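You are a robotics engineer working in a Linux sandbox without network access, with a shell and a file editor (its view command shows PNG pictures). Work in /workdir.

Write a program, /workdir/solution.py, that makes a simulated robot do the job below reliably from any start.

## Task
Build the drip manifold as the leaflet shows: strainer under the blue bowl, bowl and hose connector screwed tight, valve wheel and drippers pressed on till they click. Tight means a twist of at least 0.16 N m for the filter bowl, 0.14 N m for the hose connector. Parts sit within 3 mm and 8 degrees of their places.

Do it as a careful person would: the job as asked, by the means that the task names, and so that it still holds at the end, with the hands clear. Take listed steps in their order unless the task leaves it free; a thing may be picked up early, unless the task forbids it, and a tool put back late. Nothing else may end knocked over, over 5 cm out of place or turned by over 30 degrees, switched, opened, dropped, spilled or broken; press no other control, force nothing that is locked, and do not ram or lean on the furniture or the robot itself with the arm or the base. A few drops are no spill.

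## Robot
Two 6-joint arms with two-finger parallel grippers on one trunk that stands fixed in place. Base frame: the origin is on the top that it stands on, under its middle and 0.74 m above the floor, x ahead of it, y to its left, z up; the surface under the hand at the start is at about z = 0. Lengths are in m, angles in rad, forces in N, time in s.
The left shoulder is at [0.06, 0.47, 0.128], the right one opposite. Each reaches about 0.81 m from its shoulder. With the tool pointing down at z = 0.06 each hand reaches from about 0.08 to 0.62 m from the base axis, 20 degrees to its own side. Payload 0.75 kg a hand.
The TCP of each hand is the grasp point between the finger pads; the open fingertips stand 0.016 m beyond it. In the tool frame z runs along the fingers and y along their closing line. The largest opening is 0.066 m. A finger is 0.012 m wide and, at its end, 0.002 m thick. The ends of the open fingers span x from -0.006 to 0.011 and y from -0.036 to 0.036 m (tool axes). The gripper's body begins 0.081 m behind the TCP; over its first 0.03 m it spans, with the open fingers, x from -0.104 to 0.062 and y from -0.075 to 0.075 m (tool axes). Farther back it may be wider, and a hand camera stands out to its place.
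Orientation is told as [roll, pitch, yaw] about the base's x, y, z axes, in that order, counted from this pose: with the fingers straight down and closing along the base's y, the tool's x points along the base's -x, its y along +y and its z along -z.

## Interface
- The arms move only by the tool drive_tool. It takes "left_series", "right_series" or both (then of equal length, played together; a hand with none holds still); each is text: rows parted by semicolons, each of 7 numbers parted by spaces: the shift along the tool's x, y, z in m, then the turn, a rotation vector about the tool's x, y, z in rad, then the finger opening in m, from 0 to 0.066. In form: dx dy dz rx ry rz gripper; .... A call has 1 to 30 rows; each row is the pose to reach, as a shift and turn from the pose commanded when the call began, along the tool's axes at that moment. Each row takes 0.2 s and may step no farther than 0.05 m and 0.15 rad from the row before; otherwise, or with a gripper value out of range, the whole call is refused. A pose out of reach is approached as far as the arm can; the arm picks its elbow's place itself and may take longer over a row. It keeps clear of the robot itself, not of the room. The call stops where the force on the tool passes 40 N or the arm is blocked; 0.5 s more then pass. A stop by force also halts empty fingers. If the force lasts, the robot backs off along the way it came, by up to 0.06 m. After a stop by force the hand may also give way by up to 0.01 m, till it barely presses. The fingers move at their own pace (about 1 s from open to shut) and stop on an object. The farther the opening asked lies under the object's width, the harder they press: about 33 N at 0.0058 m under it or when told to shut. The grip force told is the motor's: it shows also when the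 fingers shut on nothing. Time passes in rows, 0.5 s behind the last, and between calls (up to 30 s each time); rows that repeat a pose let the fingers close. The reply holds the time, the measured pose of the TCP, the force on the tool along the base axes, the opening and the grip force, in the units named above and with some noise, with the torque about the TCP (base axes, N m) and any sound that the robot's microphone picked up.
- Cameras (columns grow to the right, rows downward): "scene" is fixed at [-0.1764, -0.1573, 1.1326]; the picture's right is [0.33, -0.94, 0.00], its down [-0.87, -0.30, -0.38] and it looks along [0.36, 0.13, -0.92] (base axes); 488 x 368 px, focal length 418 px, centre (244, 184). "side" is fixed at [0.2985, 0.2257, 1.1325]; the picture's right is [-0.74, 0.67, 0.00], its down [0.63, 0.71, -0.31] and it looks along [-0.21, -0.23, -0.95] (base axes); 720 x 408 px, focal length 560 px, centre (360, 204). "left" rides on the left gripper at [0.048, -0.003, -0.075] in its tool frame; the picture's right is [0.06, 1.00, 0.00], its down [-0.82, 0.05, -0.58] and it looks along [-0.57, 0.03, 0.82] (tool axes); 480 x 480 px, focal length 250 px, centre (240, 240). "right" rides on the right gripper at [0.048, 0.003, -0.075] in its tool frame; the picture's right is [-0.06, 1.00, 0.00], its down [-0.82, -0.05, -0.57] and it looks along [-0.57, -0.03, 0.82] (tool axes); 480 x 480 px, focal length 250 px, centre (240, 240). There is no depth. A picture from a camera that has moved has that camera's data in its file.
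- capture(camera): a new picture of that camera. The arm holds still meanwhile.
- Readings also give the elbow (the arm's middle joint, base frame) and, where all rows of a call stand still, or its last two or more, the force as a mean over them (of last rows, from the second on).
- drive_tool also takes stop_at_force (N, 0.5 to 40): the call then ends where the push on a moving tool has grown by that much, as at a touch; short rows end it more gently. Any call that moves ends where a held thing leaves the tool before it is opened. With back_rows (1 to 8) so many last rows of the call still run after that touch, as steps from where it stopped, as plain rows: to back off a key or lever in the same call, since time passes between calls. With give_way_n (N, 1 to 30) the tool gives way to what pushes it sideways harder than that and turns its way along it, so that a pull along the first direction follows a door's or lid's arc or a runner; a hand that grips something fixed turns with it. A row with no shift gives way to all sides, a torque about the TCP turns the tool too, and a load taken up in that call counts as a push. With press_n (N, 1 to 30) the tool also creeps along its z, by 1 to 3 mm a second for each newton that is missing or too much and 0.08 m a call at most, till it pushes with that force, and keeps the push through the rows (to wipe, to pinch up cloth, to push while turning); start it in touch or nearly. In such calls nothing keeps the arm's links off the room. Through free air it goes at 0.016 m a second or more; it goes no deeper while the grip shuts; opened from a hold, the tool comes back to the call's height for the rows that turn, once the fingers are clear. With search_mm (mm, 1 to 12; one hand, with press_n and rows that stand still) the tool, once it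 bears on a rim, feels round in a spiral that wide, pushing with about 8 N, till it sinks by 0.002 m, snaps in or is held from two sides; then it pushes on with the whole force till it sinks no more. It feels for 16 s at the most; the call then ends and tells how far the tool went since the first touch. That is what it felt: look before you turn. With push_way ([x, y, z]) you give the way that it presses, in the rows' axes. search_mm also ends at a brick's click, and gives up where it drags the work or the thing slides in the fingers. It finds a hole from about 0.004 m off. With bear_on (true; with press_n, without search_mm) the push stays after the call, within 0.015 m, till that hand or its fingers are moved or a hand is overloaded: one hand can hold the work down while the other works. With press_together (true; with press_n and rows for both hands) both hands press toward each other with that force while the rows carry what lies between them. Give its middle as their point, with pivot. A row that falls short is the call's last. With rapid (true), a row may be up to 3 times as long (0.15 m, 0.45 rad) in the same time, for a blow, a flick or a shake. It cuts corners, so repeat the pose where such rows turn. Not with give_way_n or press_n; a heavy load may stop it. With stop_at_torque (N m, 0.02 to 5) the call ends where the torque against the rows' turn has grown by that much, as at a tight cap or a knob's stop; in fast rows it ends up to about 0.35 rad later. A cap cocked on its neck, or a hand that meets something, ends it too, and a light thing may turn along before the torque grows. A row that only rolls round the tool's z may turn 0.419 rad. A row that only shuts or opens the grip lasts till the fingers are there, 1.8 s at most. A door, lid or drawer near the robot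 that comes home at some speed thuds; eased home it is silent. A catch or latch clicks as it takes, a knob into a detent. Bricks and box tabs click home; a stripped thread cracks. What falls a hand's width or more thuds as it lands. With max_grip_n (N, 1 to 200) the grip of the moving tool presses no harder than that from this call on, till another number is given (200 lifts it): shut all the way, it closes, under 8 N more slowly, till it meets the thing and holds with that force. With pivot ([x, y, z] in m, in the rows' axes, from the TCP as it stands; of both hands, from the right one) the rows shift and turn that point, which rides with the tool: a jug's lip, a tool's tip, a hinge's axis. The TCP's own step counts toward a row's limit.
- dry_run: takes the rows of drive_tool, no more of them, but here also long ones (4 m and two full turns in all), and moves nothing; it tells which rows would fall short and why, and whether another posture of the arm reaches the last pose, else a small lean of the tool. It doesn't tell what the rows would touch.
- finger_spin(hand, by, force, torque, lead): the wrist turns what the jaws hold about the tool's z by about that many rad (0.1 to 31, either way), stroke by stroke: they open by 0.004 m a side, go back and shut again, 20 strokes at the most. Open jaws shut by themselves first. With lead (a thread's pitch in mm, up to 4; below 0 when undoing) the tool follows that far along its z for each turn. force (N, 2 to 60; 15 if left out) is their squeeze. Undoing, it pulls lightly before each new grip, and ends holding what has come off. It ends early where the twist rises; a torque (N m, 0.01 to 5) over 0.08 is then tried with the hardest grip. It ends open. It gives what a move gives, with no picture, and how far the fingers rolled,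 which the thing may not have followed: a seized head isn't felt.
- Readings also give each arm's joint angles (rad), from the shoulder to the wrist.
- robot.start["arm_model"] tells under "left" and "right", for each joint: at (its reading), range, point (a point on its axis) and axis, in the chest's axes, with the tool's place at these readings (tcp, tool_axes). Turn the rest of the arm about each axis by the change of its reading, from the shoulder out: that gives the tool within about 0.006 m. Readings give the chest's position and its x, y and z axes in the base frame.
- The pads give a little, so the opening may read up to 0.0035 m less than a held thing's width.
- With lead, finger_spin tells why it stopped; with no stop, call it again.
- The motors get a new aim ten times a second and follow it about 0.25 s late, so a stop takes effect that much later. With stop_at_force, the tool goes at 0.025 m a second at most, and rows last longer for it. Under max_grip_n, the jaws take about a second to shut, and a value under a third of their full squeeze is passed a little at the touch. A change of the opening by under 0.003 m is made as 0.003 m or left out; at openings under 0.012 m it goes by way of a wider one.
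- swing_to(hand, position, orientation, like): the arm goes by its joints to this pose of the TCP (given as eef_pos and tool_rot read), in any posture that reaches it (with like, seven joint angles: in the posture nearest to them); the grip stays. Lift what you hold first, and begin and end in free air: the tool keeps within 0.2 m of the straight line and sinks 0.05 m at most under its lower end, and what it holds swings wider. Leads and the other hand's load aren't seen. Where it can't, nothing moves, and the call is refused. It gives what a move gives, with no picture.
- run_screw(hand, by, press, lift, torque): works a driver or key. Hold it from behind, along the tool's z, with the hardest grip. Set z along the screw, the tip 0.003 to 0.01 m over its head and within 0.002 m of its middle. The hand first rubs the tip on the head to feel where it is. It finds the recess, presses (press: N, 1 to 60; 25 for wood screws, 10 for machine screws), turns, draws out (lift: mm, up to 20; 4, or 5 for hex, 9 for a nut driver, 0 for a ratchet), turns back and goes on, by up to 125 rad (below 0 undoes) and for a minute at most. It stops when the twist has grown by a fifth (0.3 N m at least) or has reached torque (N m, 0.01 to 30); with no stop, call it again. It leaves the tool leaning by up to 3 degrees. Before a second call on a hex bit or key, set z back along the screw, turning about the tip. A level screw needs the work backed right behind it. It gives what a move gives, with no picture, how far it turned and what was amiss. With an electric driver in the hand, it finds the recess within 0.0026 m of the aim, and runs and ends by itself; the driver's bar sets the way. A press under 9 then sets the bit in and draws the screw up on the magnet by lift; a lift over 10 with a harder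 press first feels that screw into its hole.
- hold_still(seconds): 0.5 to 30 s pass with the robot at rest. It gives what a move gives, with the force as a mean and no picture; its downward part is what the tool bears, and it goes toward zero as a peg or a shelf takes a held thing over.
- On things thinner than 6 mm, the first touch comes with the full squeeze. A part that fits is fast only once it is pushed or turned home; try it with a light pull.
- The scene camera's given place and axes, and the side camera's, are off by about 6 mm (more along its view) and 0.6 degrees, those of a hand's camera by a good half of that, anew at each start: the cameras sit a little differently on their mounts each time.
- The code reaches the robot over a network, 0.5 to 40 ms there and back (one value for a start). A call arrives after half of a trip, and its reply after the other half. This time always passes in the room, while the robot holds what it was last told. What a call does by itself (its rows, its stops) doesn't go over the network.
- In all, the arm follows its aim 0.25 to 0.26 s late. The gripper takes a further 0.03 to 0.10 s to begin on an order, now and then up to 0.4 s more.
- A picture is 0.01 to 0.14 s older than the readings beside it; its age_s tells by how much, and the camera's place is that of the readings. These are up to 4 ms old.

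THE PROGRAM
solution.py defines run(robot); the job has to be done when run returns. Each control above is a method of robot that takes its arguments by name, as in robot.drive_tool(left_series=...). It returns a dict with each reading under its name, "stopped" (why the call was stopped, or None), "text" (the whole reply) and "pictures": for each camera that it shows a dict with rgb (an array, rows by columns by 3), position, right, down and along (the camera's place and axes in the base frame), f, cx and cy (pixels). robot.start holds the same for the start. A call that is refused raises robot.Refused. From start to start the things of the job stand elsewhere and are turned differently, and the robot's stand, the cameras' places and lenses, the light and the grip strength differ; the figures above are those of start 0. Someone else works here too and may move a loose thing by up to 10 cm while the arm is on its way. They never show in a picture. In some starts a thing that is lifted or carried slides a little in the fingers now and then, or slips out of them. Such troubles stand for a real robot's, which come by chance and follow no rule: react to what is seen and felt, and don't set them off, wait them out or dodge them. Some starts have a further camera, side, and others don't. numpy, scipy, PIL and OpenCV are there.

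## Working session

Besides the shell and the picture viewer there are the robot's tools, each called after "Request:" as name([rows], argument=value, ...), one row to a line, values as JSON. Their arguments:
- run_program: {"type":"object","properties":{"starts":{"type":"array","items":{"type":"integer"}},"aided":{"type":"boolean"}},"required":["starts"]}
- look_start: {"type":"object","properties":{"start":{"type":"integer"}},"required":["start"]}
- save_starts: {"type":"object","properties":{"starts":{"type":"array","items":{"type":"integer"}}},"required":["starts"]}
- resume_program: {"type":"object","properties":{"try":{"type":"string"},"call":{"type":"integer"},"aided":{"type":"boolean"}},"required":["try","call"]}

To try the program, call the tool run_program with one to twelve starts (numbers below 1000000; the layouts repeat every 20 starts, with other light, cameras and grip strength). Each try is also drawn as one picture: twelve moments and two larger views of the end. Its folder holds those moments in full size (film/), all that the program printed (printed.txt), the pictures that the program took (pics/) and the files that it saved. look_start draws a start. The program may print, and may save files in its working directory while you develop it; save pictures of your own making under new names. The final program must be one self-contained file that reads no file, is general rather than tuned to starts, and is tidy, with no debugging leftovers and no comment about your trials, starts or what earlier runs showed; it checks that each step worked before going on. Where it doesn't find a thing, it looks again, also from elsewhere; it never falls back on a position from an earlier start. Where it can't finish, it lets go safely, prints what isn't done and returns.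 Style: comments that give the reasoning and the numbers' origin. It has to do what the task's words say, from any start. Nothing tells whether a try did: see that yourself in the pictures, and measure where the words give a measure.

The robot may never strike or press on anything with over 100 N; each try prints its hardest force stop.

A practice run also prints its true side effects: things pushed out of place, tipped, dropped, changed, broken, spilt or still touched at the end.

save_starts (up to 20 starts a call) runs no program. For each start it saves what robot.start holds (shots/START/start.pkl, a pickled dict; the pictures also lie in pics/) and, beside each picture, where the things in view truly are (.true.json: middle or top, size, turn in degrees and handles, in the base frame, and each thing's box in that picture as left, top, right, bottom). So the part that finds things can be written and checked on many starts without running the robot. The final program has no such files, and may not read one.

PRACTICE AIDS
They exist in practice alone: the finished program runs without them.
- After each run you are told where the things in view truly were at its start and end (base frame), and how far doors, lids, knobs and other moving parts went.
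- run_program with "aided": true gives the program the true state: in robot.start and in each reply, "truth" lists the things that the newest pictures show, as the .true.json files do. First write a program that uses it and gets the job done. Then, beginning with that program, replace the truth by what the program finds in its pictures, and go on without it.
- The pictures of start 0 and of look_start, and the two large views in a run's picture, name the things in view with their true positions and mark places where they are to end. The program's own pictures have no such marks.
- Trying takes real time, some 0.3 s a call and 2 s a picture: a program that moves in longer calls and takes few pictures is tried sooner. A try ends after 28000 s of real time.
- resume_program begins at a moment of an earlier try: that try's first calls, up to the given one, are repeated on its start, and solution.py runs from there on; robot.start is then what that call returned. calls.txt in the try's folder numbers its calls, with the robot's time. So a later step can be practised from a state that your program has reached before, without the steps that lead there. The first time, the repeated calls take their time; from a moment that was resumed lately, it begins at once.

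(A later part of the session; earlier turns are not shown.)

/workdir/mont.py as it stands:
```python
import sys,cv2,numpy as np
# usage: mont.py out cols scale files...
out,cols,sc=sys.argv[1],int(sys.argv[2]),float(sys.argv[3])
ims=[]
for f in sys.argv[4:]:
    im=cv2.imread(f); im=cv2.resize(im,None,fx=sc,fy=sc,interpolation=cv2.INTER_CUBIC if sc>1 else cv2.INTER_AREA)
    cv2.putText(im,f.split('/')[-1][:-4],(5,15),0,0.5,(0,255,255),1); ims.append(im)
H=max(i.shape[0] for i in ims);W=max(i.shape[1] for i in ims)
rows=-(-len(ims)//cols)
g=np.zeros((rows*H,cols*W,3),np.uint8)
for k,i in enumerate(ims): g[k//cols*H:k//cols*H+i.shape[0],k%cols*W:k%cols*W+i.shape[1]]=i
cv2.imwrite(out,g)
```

View /workdir/view/a.png

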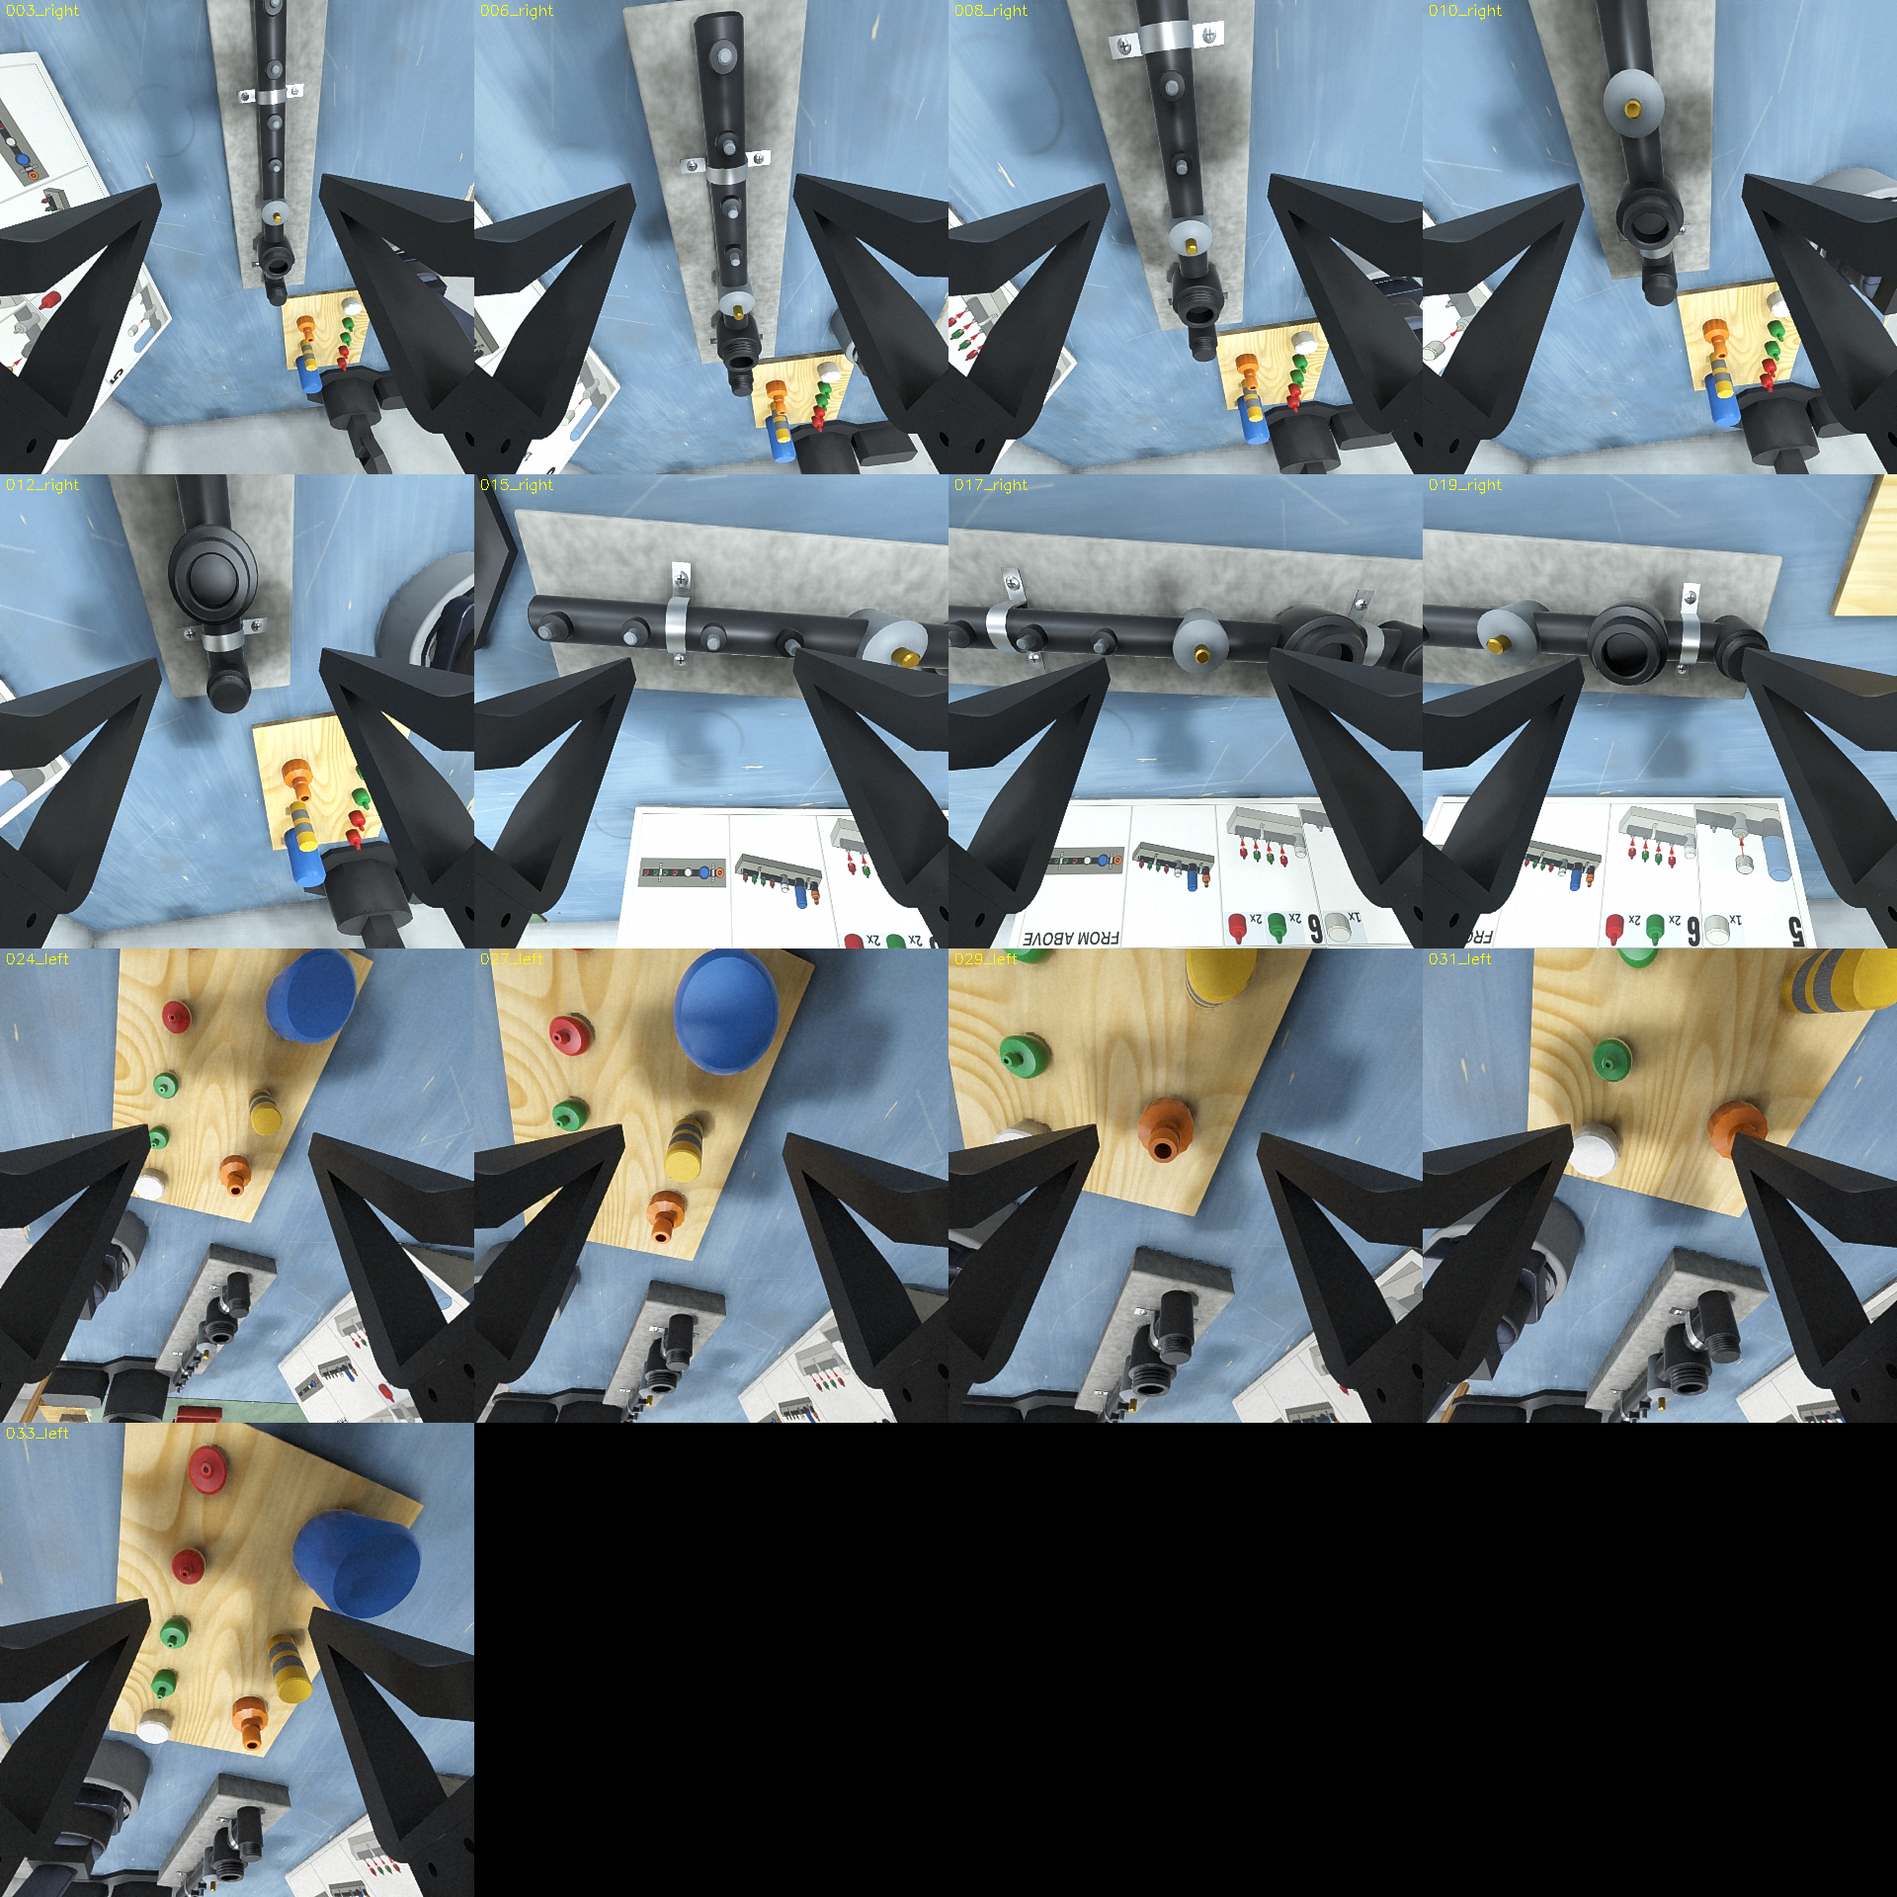

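View /workdir/runs/003_start0/film.png

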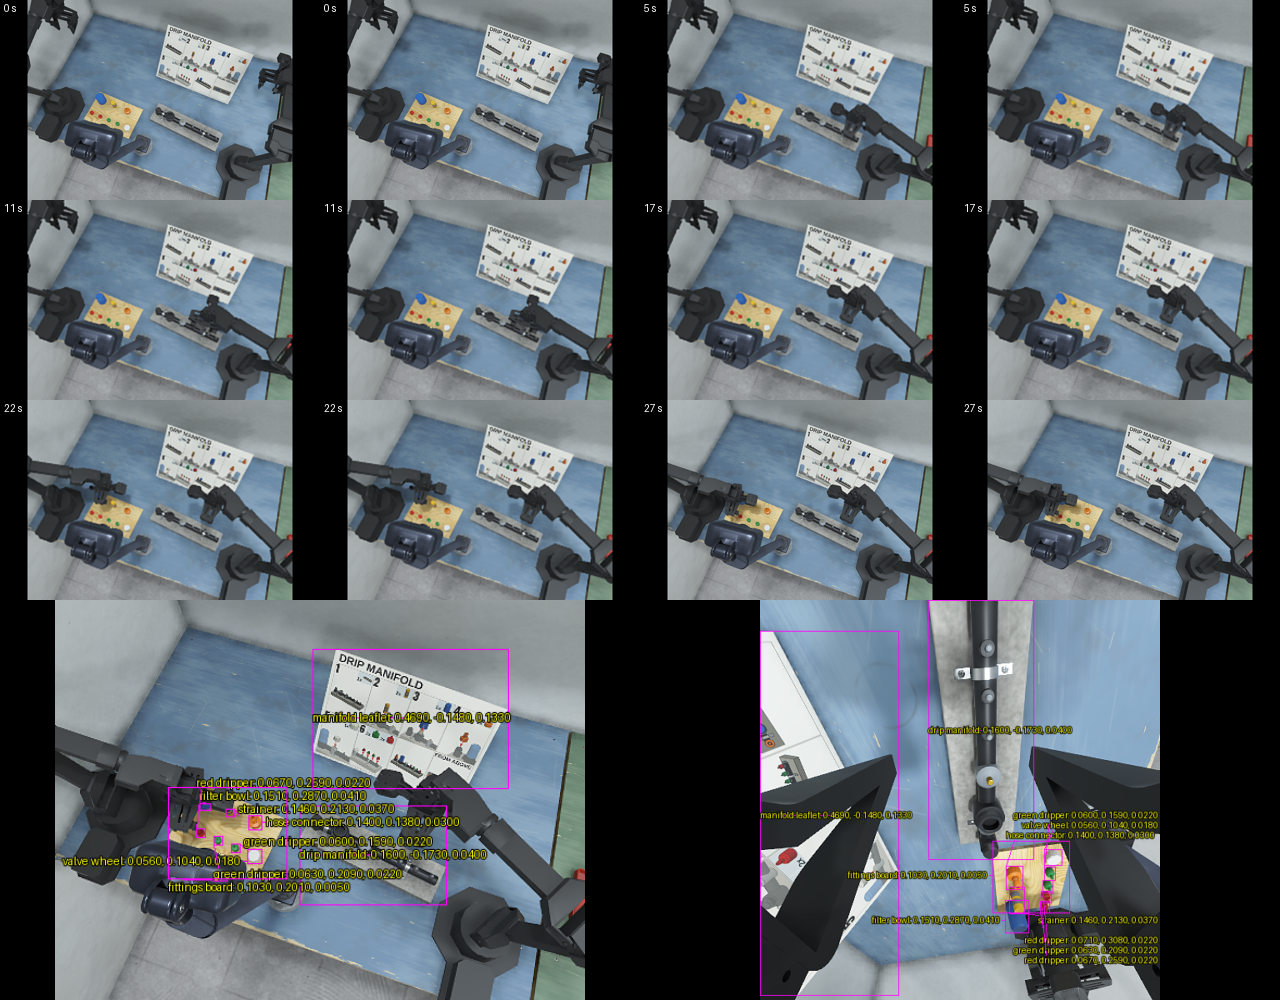

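```bash
cd /workdir; python3 - <<'E'
import pickle,numpy as np,cv2
L=pickle.load(open('runs/003_start0/log.pkl','rb'))
print(L[-2][2]['text'])
P=[(i,o['pictures']) for i,(n,k,o) in enumerate(L) if n=='capture']
def cr(i,x0,y0,x1,y1,f):
    im=list(P[i][1].values())[0]['rgb'][y0:y1,x0:x1].astype(np.float32)/255
    im=(im**0.6*255).astype(np.uint8)
    return cv2.resize(im,None,fx=f,fy=f,interpolation=cv2.INTER_CUBIC)[::-1,::-1]
g=np.hstack([cr(1,200,0,320,240,5),cr(2,190,140,310,380,5),cr(4,150,30,270,270,5)])
cv2.imwrite('view/a.png',g[...,::-1])
g=np.hstack([cr(10,140,290,300,480,5),cr(12,130,0,330,380,2.5),cr(7,40,80,360,240,2)[:, :].repeat(1,0)[:950] if 0 else cr(9,160,150,260,340,5)])
cv2.imwrite('view/b.png',g[...,::-1])
E
```

```text
clock: 26.7
left_eef_pos: [0.088, 0.2566, 0.099]
left_tool_rot: [0.003, -0.005, -1.398]
left_wrist_force: [-0.7, -0.1, -1.1]
left_moment: [0.09, 0.01, 0.01]
left_width: 0.066
left_gripper_force: 0.0
left_joint angles: [1.443, -0.38, 0.0, 2.4, -0.005, 1.119, 0.047]
left_elbow: [0.0529, 0.5261, 0.4292]
right_eef_pos: [0.1901, -0.2428, 0.2188]
right_tool_rot: [0.002, 0.002, 1.405]
right_wrist_force: [0.7, -0.8, -0.2]
right_moment: [0.06, -0.05, 0.04]
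right_width: 0.066
right_gripper_force: 0.1
right_joint angles: [1.051, -0.318, 0.0, 1.934, 0.0, 1.531, -0.356]
right_elbow: [0.0409, -0.502, 0.4318]
left joints allow a turn about the tool's z of: [2.967, -2.967]
the left upper arm leant on something, up to 47 N
chest position: [-0.0, -0.0001, 0.128]
chest axes: [[1.0, 0.0, 0.0], [0.0, 1.0, 0.0], [0.0, 0.0, 1.0]]
hardest press of base, trunk or arm so far: 47 N
stops so far: 1
stopped in row 5 (left hand): the arm was blocked (upper arm on something outside); the commanded pose is now the measured one
```

View /workdir/view/a.png

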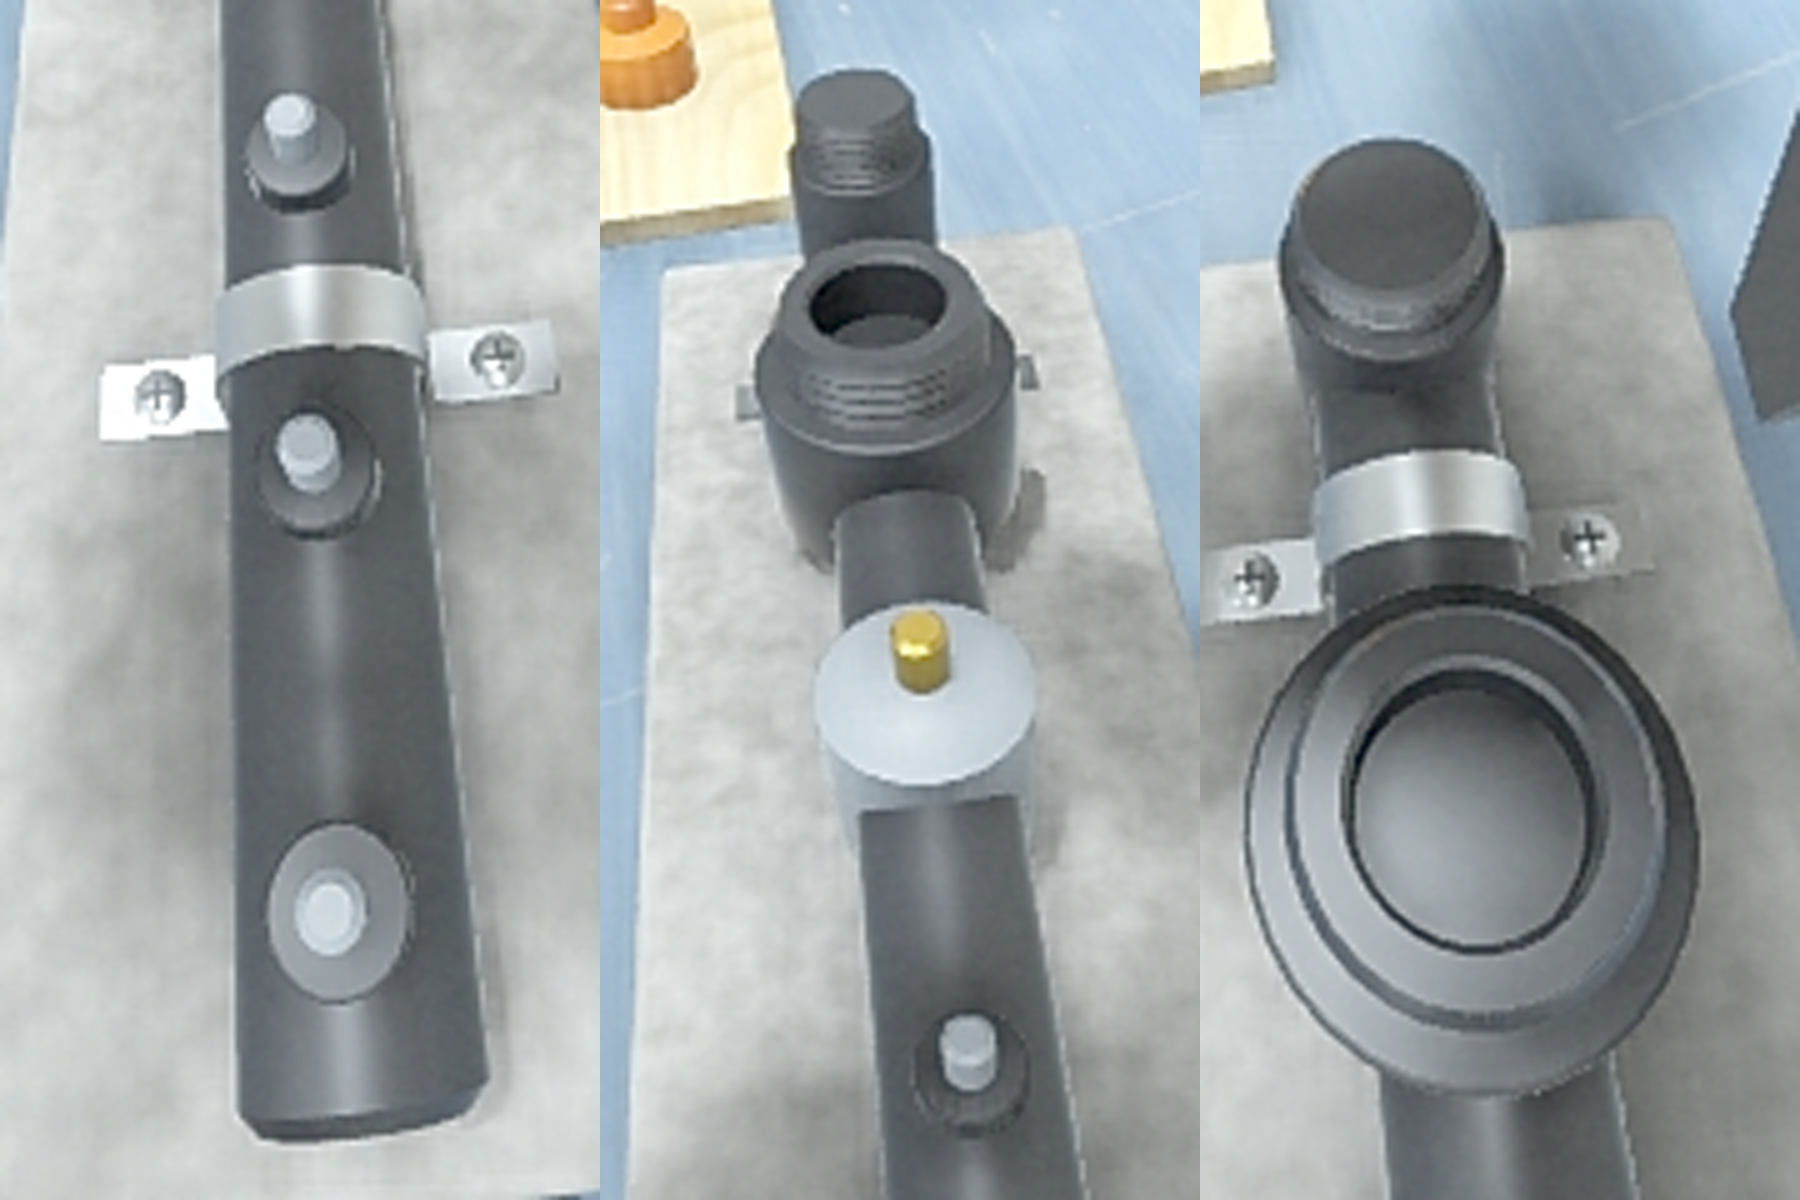

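View /workdir/view/b.png

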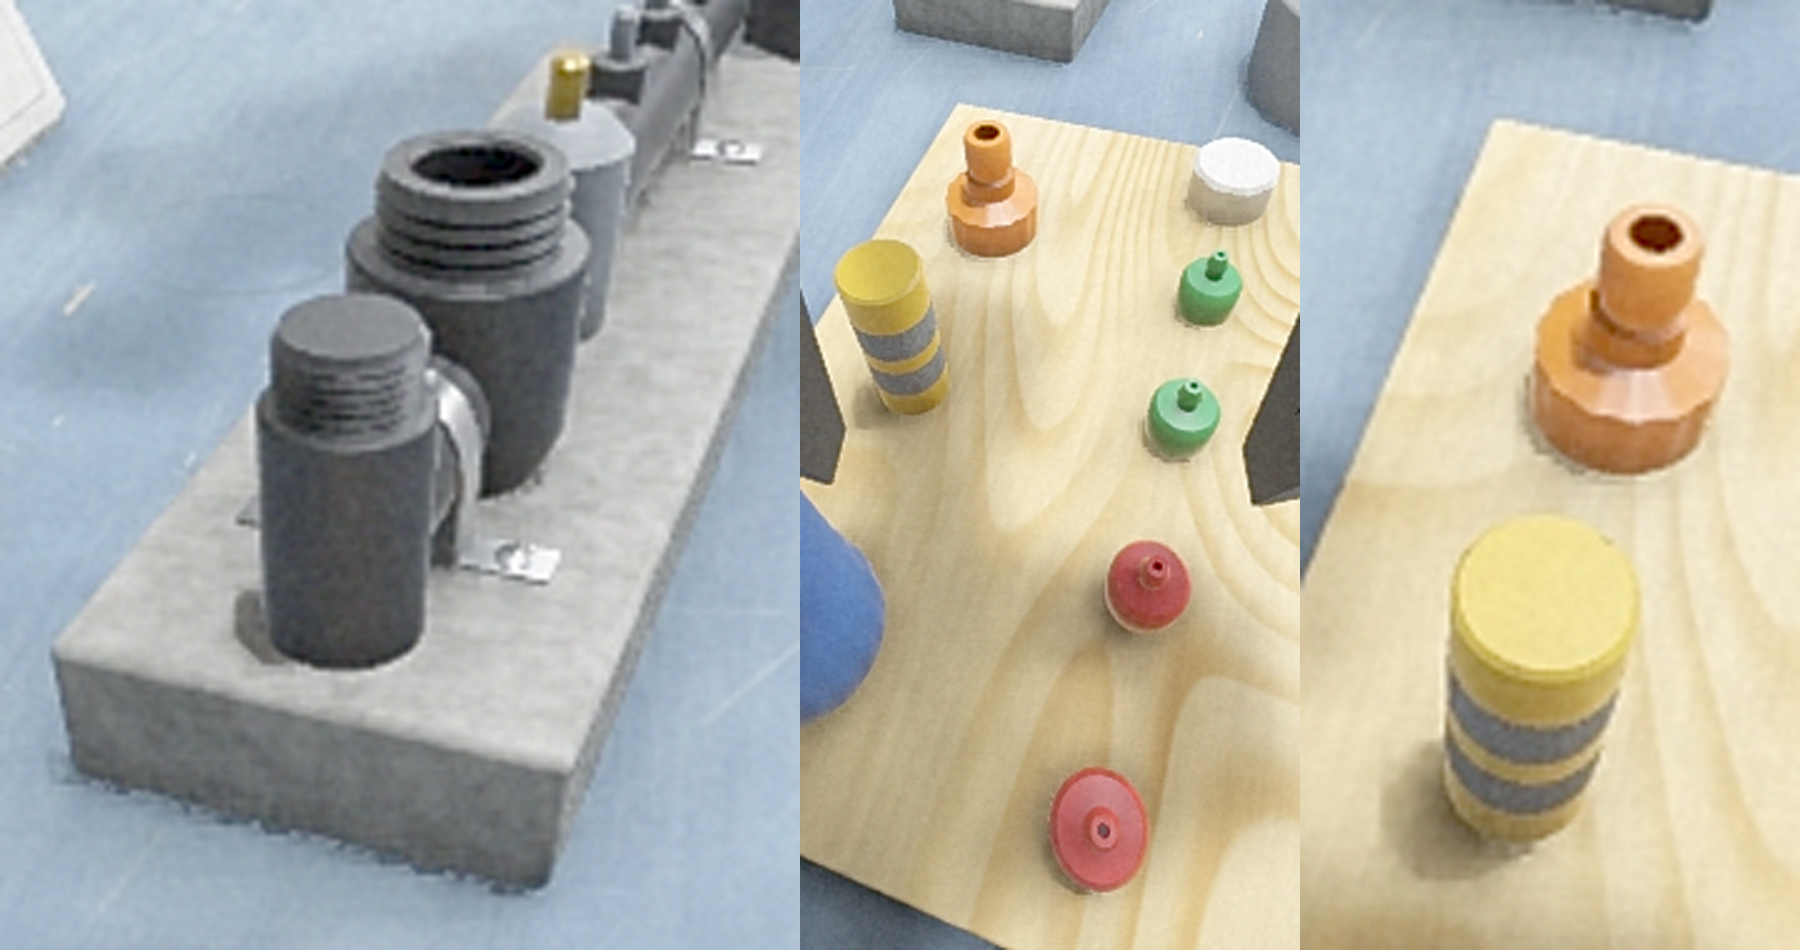

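```bash
cd /workdir; cat > exp/rect.py <<'E'
import pickle,numpy as np,cv2
def proj(p,X):
    d=X-p['position']; z=d@p['along']
    return np.stack([p['cx']+p['f']*(d@p['right'])/z,p['cy']+p['f']*(d@p['down'])/z],-1)
def rect(p,z=0,res=0.002,x=(-0.45,0.75),y=(-0.75,0.75)):
    xs=np.arange(x[1],x[0],-res); ys=np.arange(y[1],y[0],-res)
    X=np.stack([*np.meshgrid(xs,ys,indexing='ij'),np.full((len(xs),len(ys)),z)],-1)
    uv=proj(p,X).astype(np.float32)-0.5
    return cv2.remap(p['rgb'],uv[...,0],uv[...,1],cv2.INTER_LINEAR)
if __name__=='__main__':
  ims=[]
  res=0.003
  for s in range(20):
    d=pickle.load(open(f'shots/{s}/start.pkl','rb'))
    im=rect(d['pictures']['scene'],res=res).copy()
    for yy in (0.6,0.65,-0.6,-0.65): cv2.line(im,(int((0.75-yy)/res),0),(int((0.75-yy)/res),1000),(255,0,0),1)
    for xx in (0,0.6,-0.3): cv2.line(im,(0,int((0.75-xx)/res)),(1000,int((0.75-xx)/res)),(255,0,0),1)
    cv2.putText(im,str(s),(5,20),0,0.7,(255,255,0),2)
    ims.append(im)
  g=np.vstack([np.hstack(ims[i*4:i*4+4]) for i in range(5)])
  cv2.imwrite(f'view/a.png',g[...,::-1])
E
python3 exp/rect.py
```

```text
(no output)
```

View /workdir/view/a.png

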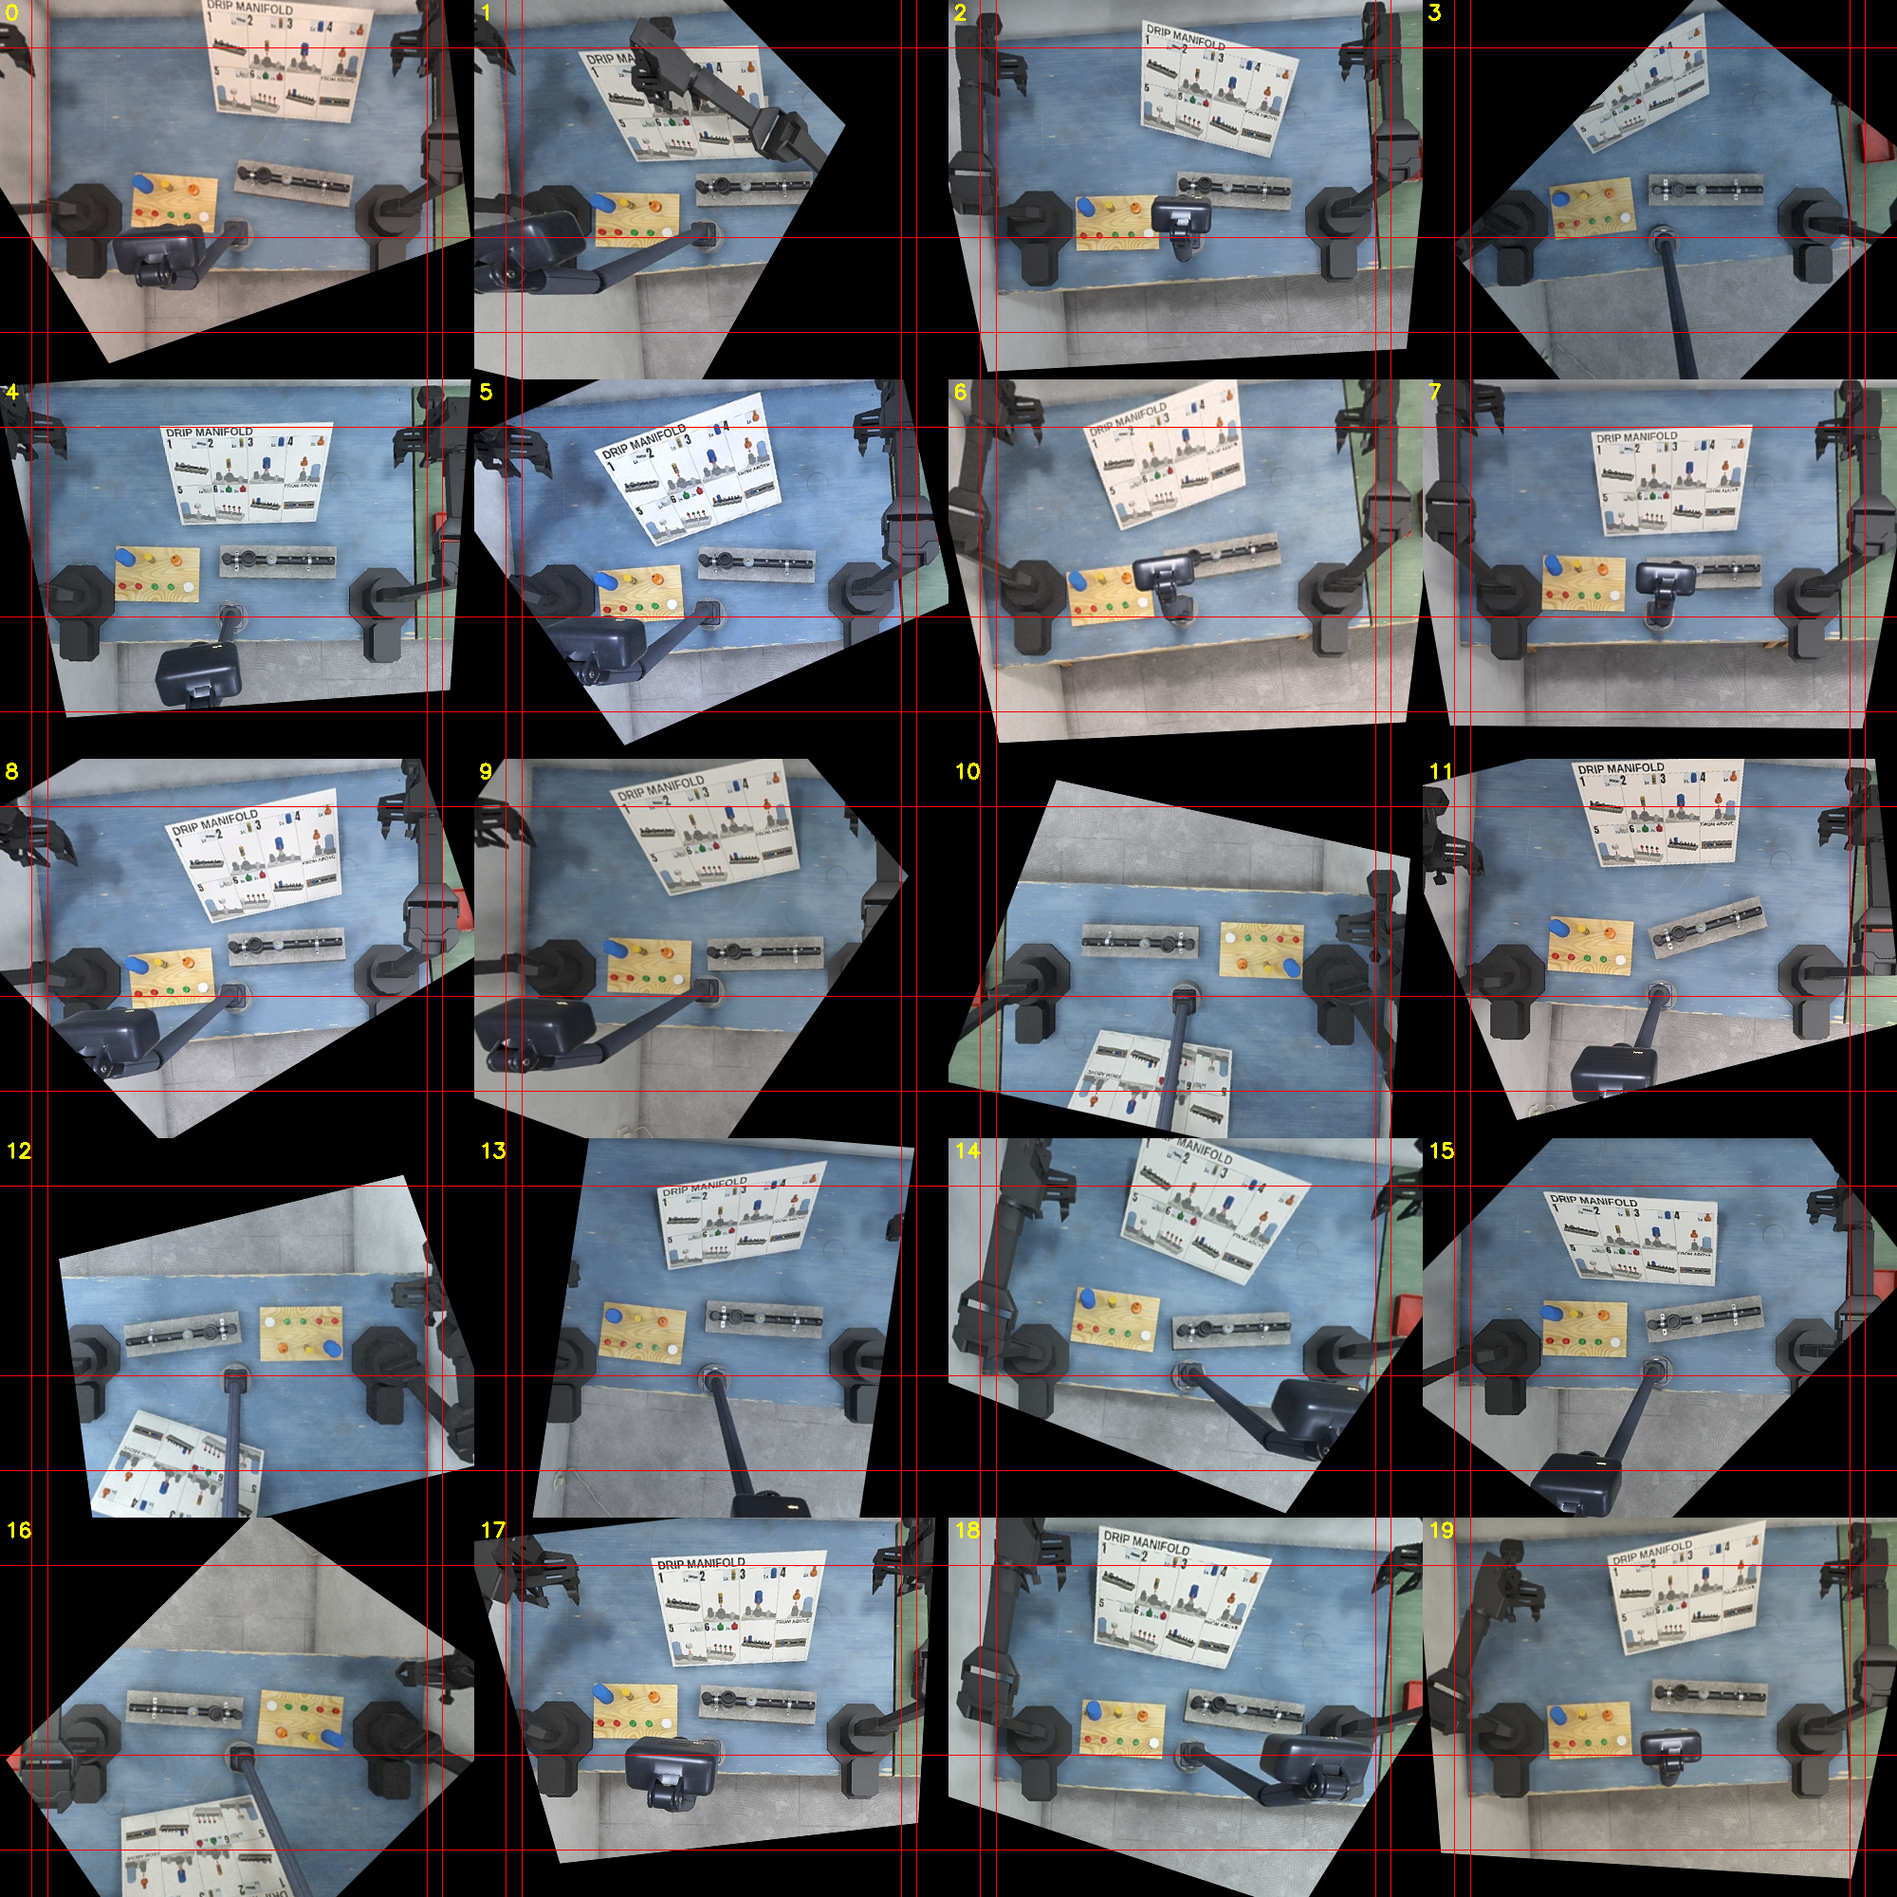

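```bash
cd /workdir; cat > exp/ov0.py <<'E'
import pickle,numpy as np,cv2
from scipy.spatial.transform import Rotation as Rot
from scipy.optimize import least_squares
L=pickle.load(open('runs/003_start0/log.pkl','rb'))
P=[list(o['pictures'].values())[0] for i,(n,k,o) in enumerate(L) if n=='capture']
Rm=Rot.from_euler('z',-98,degrees=True).as_matrix(); tm=np.array([0.16,-0.173,0])
# hand-read points (montage pixel coordinates)
obs={0:dict(c00=(247,292),c01=(309,287),b3=(280,71),b2=(279,125),b1=(279,169),stem=(281,221),neck=(282,270),inlet=(281,302),s10=(248,97),s11=(298,92)),
1:dict(c10=(152,6),c00=(229,366),c01=(320,364),b4=(254,58),b3=(258,149),b2=(262,212),b1=(263,263),stem=(267,318),neck=(269,367),inlet=(271,395),s10=(221,168),s11=(288,160)),
2:dict(c00=(215,334),c01=(298,326),b2=(226,89),b1=(236,170),stem=(246,253),neck=(254,320),inlet=(259,360),s10=(178,47),s11=(264,35)),
3:dict(c00=(191,281),c01=(289,272),stem=(212,111),neck=(230,228),inlet=(241,293)),
4:dict(c00=(175,226),c01=(293,213),neck=(215,108),inlet=(232,225),s00=(192,161),s01=(259,154)),
5:dict(c11=(42,36),b4=(72,160),b3=(158,166),b2=(242,171),b1=(321,177),stem=(442,188),s11=(209,106),s10=(208,187)),
6:dict(b2=(76,171),b1=(154,175),stem=(257,183),s11=(65,109),s10=(87,186),s01=(417,130)),
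7:dict(c01=(363,84),c00=(324,227),stem=(73,174),neck=(206,180),s01=(270,124),s00=(262,197)),
10:dict(c00=(287,314),c01=(192,300),inlet=(230,414),neck=(208,438)),
}
names=['zs','ub','db','zb','uv','zv','uf','zf','ui','zi','u0','u1','vs']
x0=np.array([.028,.035,.04,.068,-.02,.075,-.09,.08,-.155,.08,-.125,.095,.024])
def pts(x):
    zs,ub,db,zb,uv,zv,uf,zf,ui,zi,u0,u1,vs=x
    d=dict(c00=(-.18,.05,zs),c01=(-.18,-.05,zs),c10=(.18,.05,zs),c11=(.18,-.05,zs),stem=(uv,0,zv),neck=(uf,0,zf),inlet=(ui,0,zi),s00=(u0,vs,zs+.002),s01=(u0,-vs,zs+.002),s10=(u1,vs,zs+.002),s11=(u1,-vs,zs+.002))
    for k in range(4): d[f'b{k+1}']=(ub+k*db,0,zb)
    return d
def res(x):
    d=pts(x[:13]); r=[(max(x[7],x[9])-0.08)/0.0003]
    for j,(i,o) in enumerate(obs.items()):
        p=P[i]; e=x[13+6*j:19+6*j]
        R=Rot.from_rotvec(e[:3]).as_matrix()@np.stack([p['right'],p['down'],p['along']],1)
        for k,uv in o.items():
            X=R.T@(Rm@np.array(d[k])+tm-p['position']-e[3:])
            r+=list(240+p['f']*X[:2]/X[2]-uv)
        r+=list(e[:3]/0.1)+list(e[3:]/0.01)
    return np.array(r)
s=least_squares(res,np.r_[x0,np.zeros(6*len(obs))],loss='soft_l1')
print(dict(zip(names,s.x[:13].round(4))),np.abs(s.fun).mean(),np.abs(s.fun).max())
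for j,i in enumerate(obs): e=s.x[13+6*j:19+6*j]; print(i,P[i]['position'],np.degrees(e[:3]).round(2),(e[3:]*1000).round(1))
pickle.dump({i:s.x[13+6*j:19+6*j] for j,i in enumerate(obs)},open('exp/init0.pkl','wb'))
E
python3 exp/ov0.py
```

```text
{'zs': np.float64(0.0195), 'ub': np.float64(0.0337), 'db': np.float64(0.0397), 'zb': np.float64(0.0616), 'uv': np.float64(-0.021), 'zv': np.float64(0.0679), 'uf': np.float64(-0.0839), 'zf': np.float64(0.0754), 'ui': np.float64(-0.1376), 'zi': np.float64(0.08), 'u0': np.float64(-0.1249), 'u1': np.float64(0.0933), 'vs': np.float64(0.024)} 0.7456676558366577 16.516318892058564
0 [ 0.1748 -0.297   0.302 ] [ 0.86  1.7  -0.16] [-1.3 -1.5 -4.1]
1 [ 0.1503 -0.3228  0.2036] [ 0.8  0.9 -0.6] [-2.5 -0.7 -4.4]
2 [ 0.1453 -0.2529  0.2046] [ 0.84  2.14 -1.  ] [ 0.8 -3.2 -5.7]
3 [ 0.1486 -0.1649  0.2056] [ 1.28  3.15 -1.07] [ 4.2 -5.9 -3.2]
4 [ 0.1588 -0.0948  0.2052] [ 4.93  2.76 -0.31] [  4.9 -17.2 -12.7]
5 [ 0.1117 -0.2398  0.1849] [-0.21  3.23 -1.35] [ 3.8 -1.4 -3.4]
6 [ 0.1124 -0.1524  0.1955] [ 0.75  2.78 -1.01] [ 4.3 -7.6 -3.8]
7 [ 0.1247 -0.0567  0.196 ] [ 6.31  5.02 -0.04] [ 11.6 -26.5  -1.1]
10 [0.1317 0.1926 0.1596] [ 2.94 -9.52  0.66] [ -7.4 -32.1   2.3]
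```

```bash
cd /workdir; cat >> exp/ov0.py <<'E'
k=1
for i,o in obs.items():
    print(i,{n:tuple(s.fun[k+2*j:k+2*j+2].round(1).tolist()) for j,n in enumerate(o)}); k+=2*len(o)+6
E
python3 exp/ov0.py | tail -9; python3 mont.py view/a.png 2 2 runs/003_start0/pics/012_right.png runs/003_start0/pics/019_right.png
```

```text
0 {'c00': (-0.9, 0.1), 'c01': (-0.3, 0.5), 'b3': (-1.4, -0.2), 'b2': (0.1, 0.3), 'b1': (0.5, 0.4), 'stem': (-0.3, -0.1), 'neck': (-0.1, -1.0), 'inlet': (1.6, -0.1), 's10': (0.4, 0.3), 's11': (0.4, -0.5)}
1 {'c10': (-0.3, 1.2), 'c00': (0.2, -0.0), 'c01': (-16.5, -2.9), 'b4': (-0.1, -0.3), 'b3': (0.2, 0.1), 'b2': (-0.8, 1.9), 'b1': (0.5, -0.6), 'stem': (-0.4, 0.1), 'neck': (0.3, 0.2), 'inlet': (-0.1, 3.5), 's10': (0.8, -2.6), 's11': (0.8, -1.0)}
2 {'c00': (0.0, 0.1), 'c01': (-0.2, -0.4), 'b2': (-0.2, -0.0), 'b1': (-0.1, 0.5), 'stem': (-0.1, -0.4), 'neck': (0.1, -0.3), 'inlet': (0.1, 0.7), 's10': (0.4, -0.1), 's11': (-0.0, -0.1)}
3 {'c00': (0.5, 0.9), 'c01': (0.4, -1.5), 'stem': (0.6, 0.0), 'neck': (-0.4, -0.3), 'inlet': (-1.7, 0.4)}
4 {'c00': (-0.0, 1.3), 'c01': (0.4, 0.5), 'neck': (0.4, 0.8), 'inlet': (-1.2, -5.3), 's00': (-0.8, -0.1), 's01': (0.9, -1.3)}
5 {'c11': (-1.4, 0.3), 'b4': (1.6, -0.3), 'b3': (-0.5, -0.6), 'b2': (-1.7, -0.0), 'b1': (1.1, -0.4), 'stem': (-0.3, 0.6), 's11': (0.2, 0.2), 's10': (1.3, 0.4)}
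6 {'b2': (-0.3, 0.0), 'b1': (-0.6, -0.3), 'stem': (0.6, 0.7), 's11': (0.3, 0.1), 's10': (0.3, -0.3), 's01': (-0.3, -0.3)}
7 {'c01': (-1.3, 0.1), 'c00': (0.4, -0.0), 'stem': (-0.2, -0.6), 'neck': (-0.5, 3.0), 's01': (1.1, 0.1), 's00': (0.7, -1.6)}
10 {'c00': (1.3, 1.6), 'c01': (-12.9, 0.3), 'inlet': (0.5, -1.4), 'neck': (-0.3, -0.1)}
```

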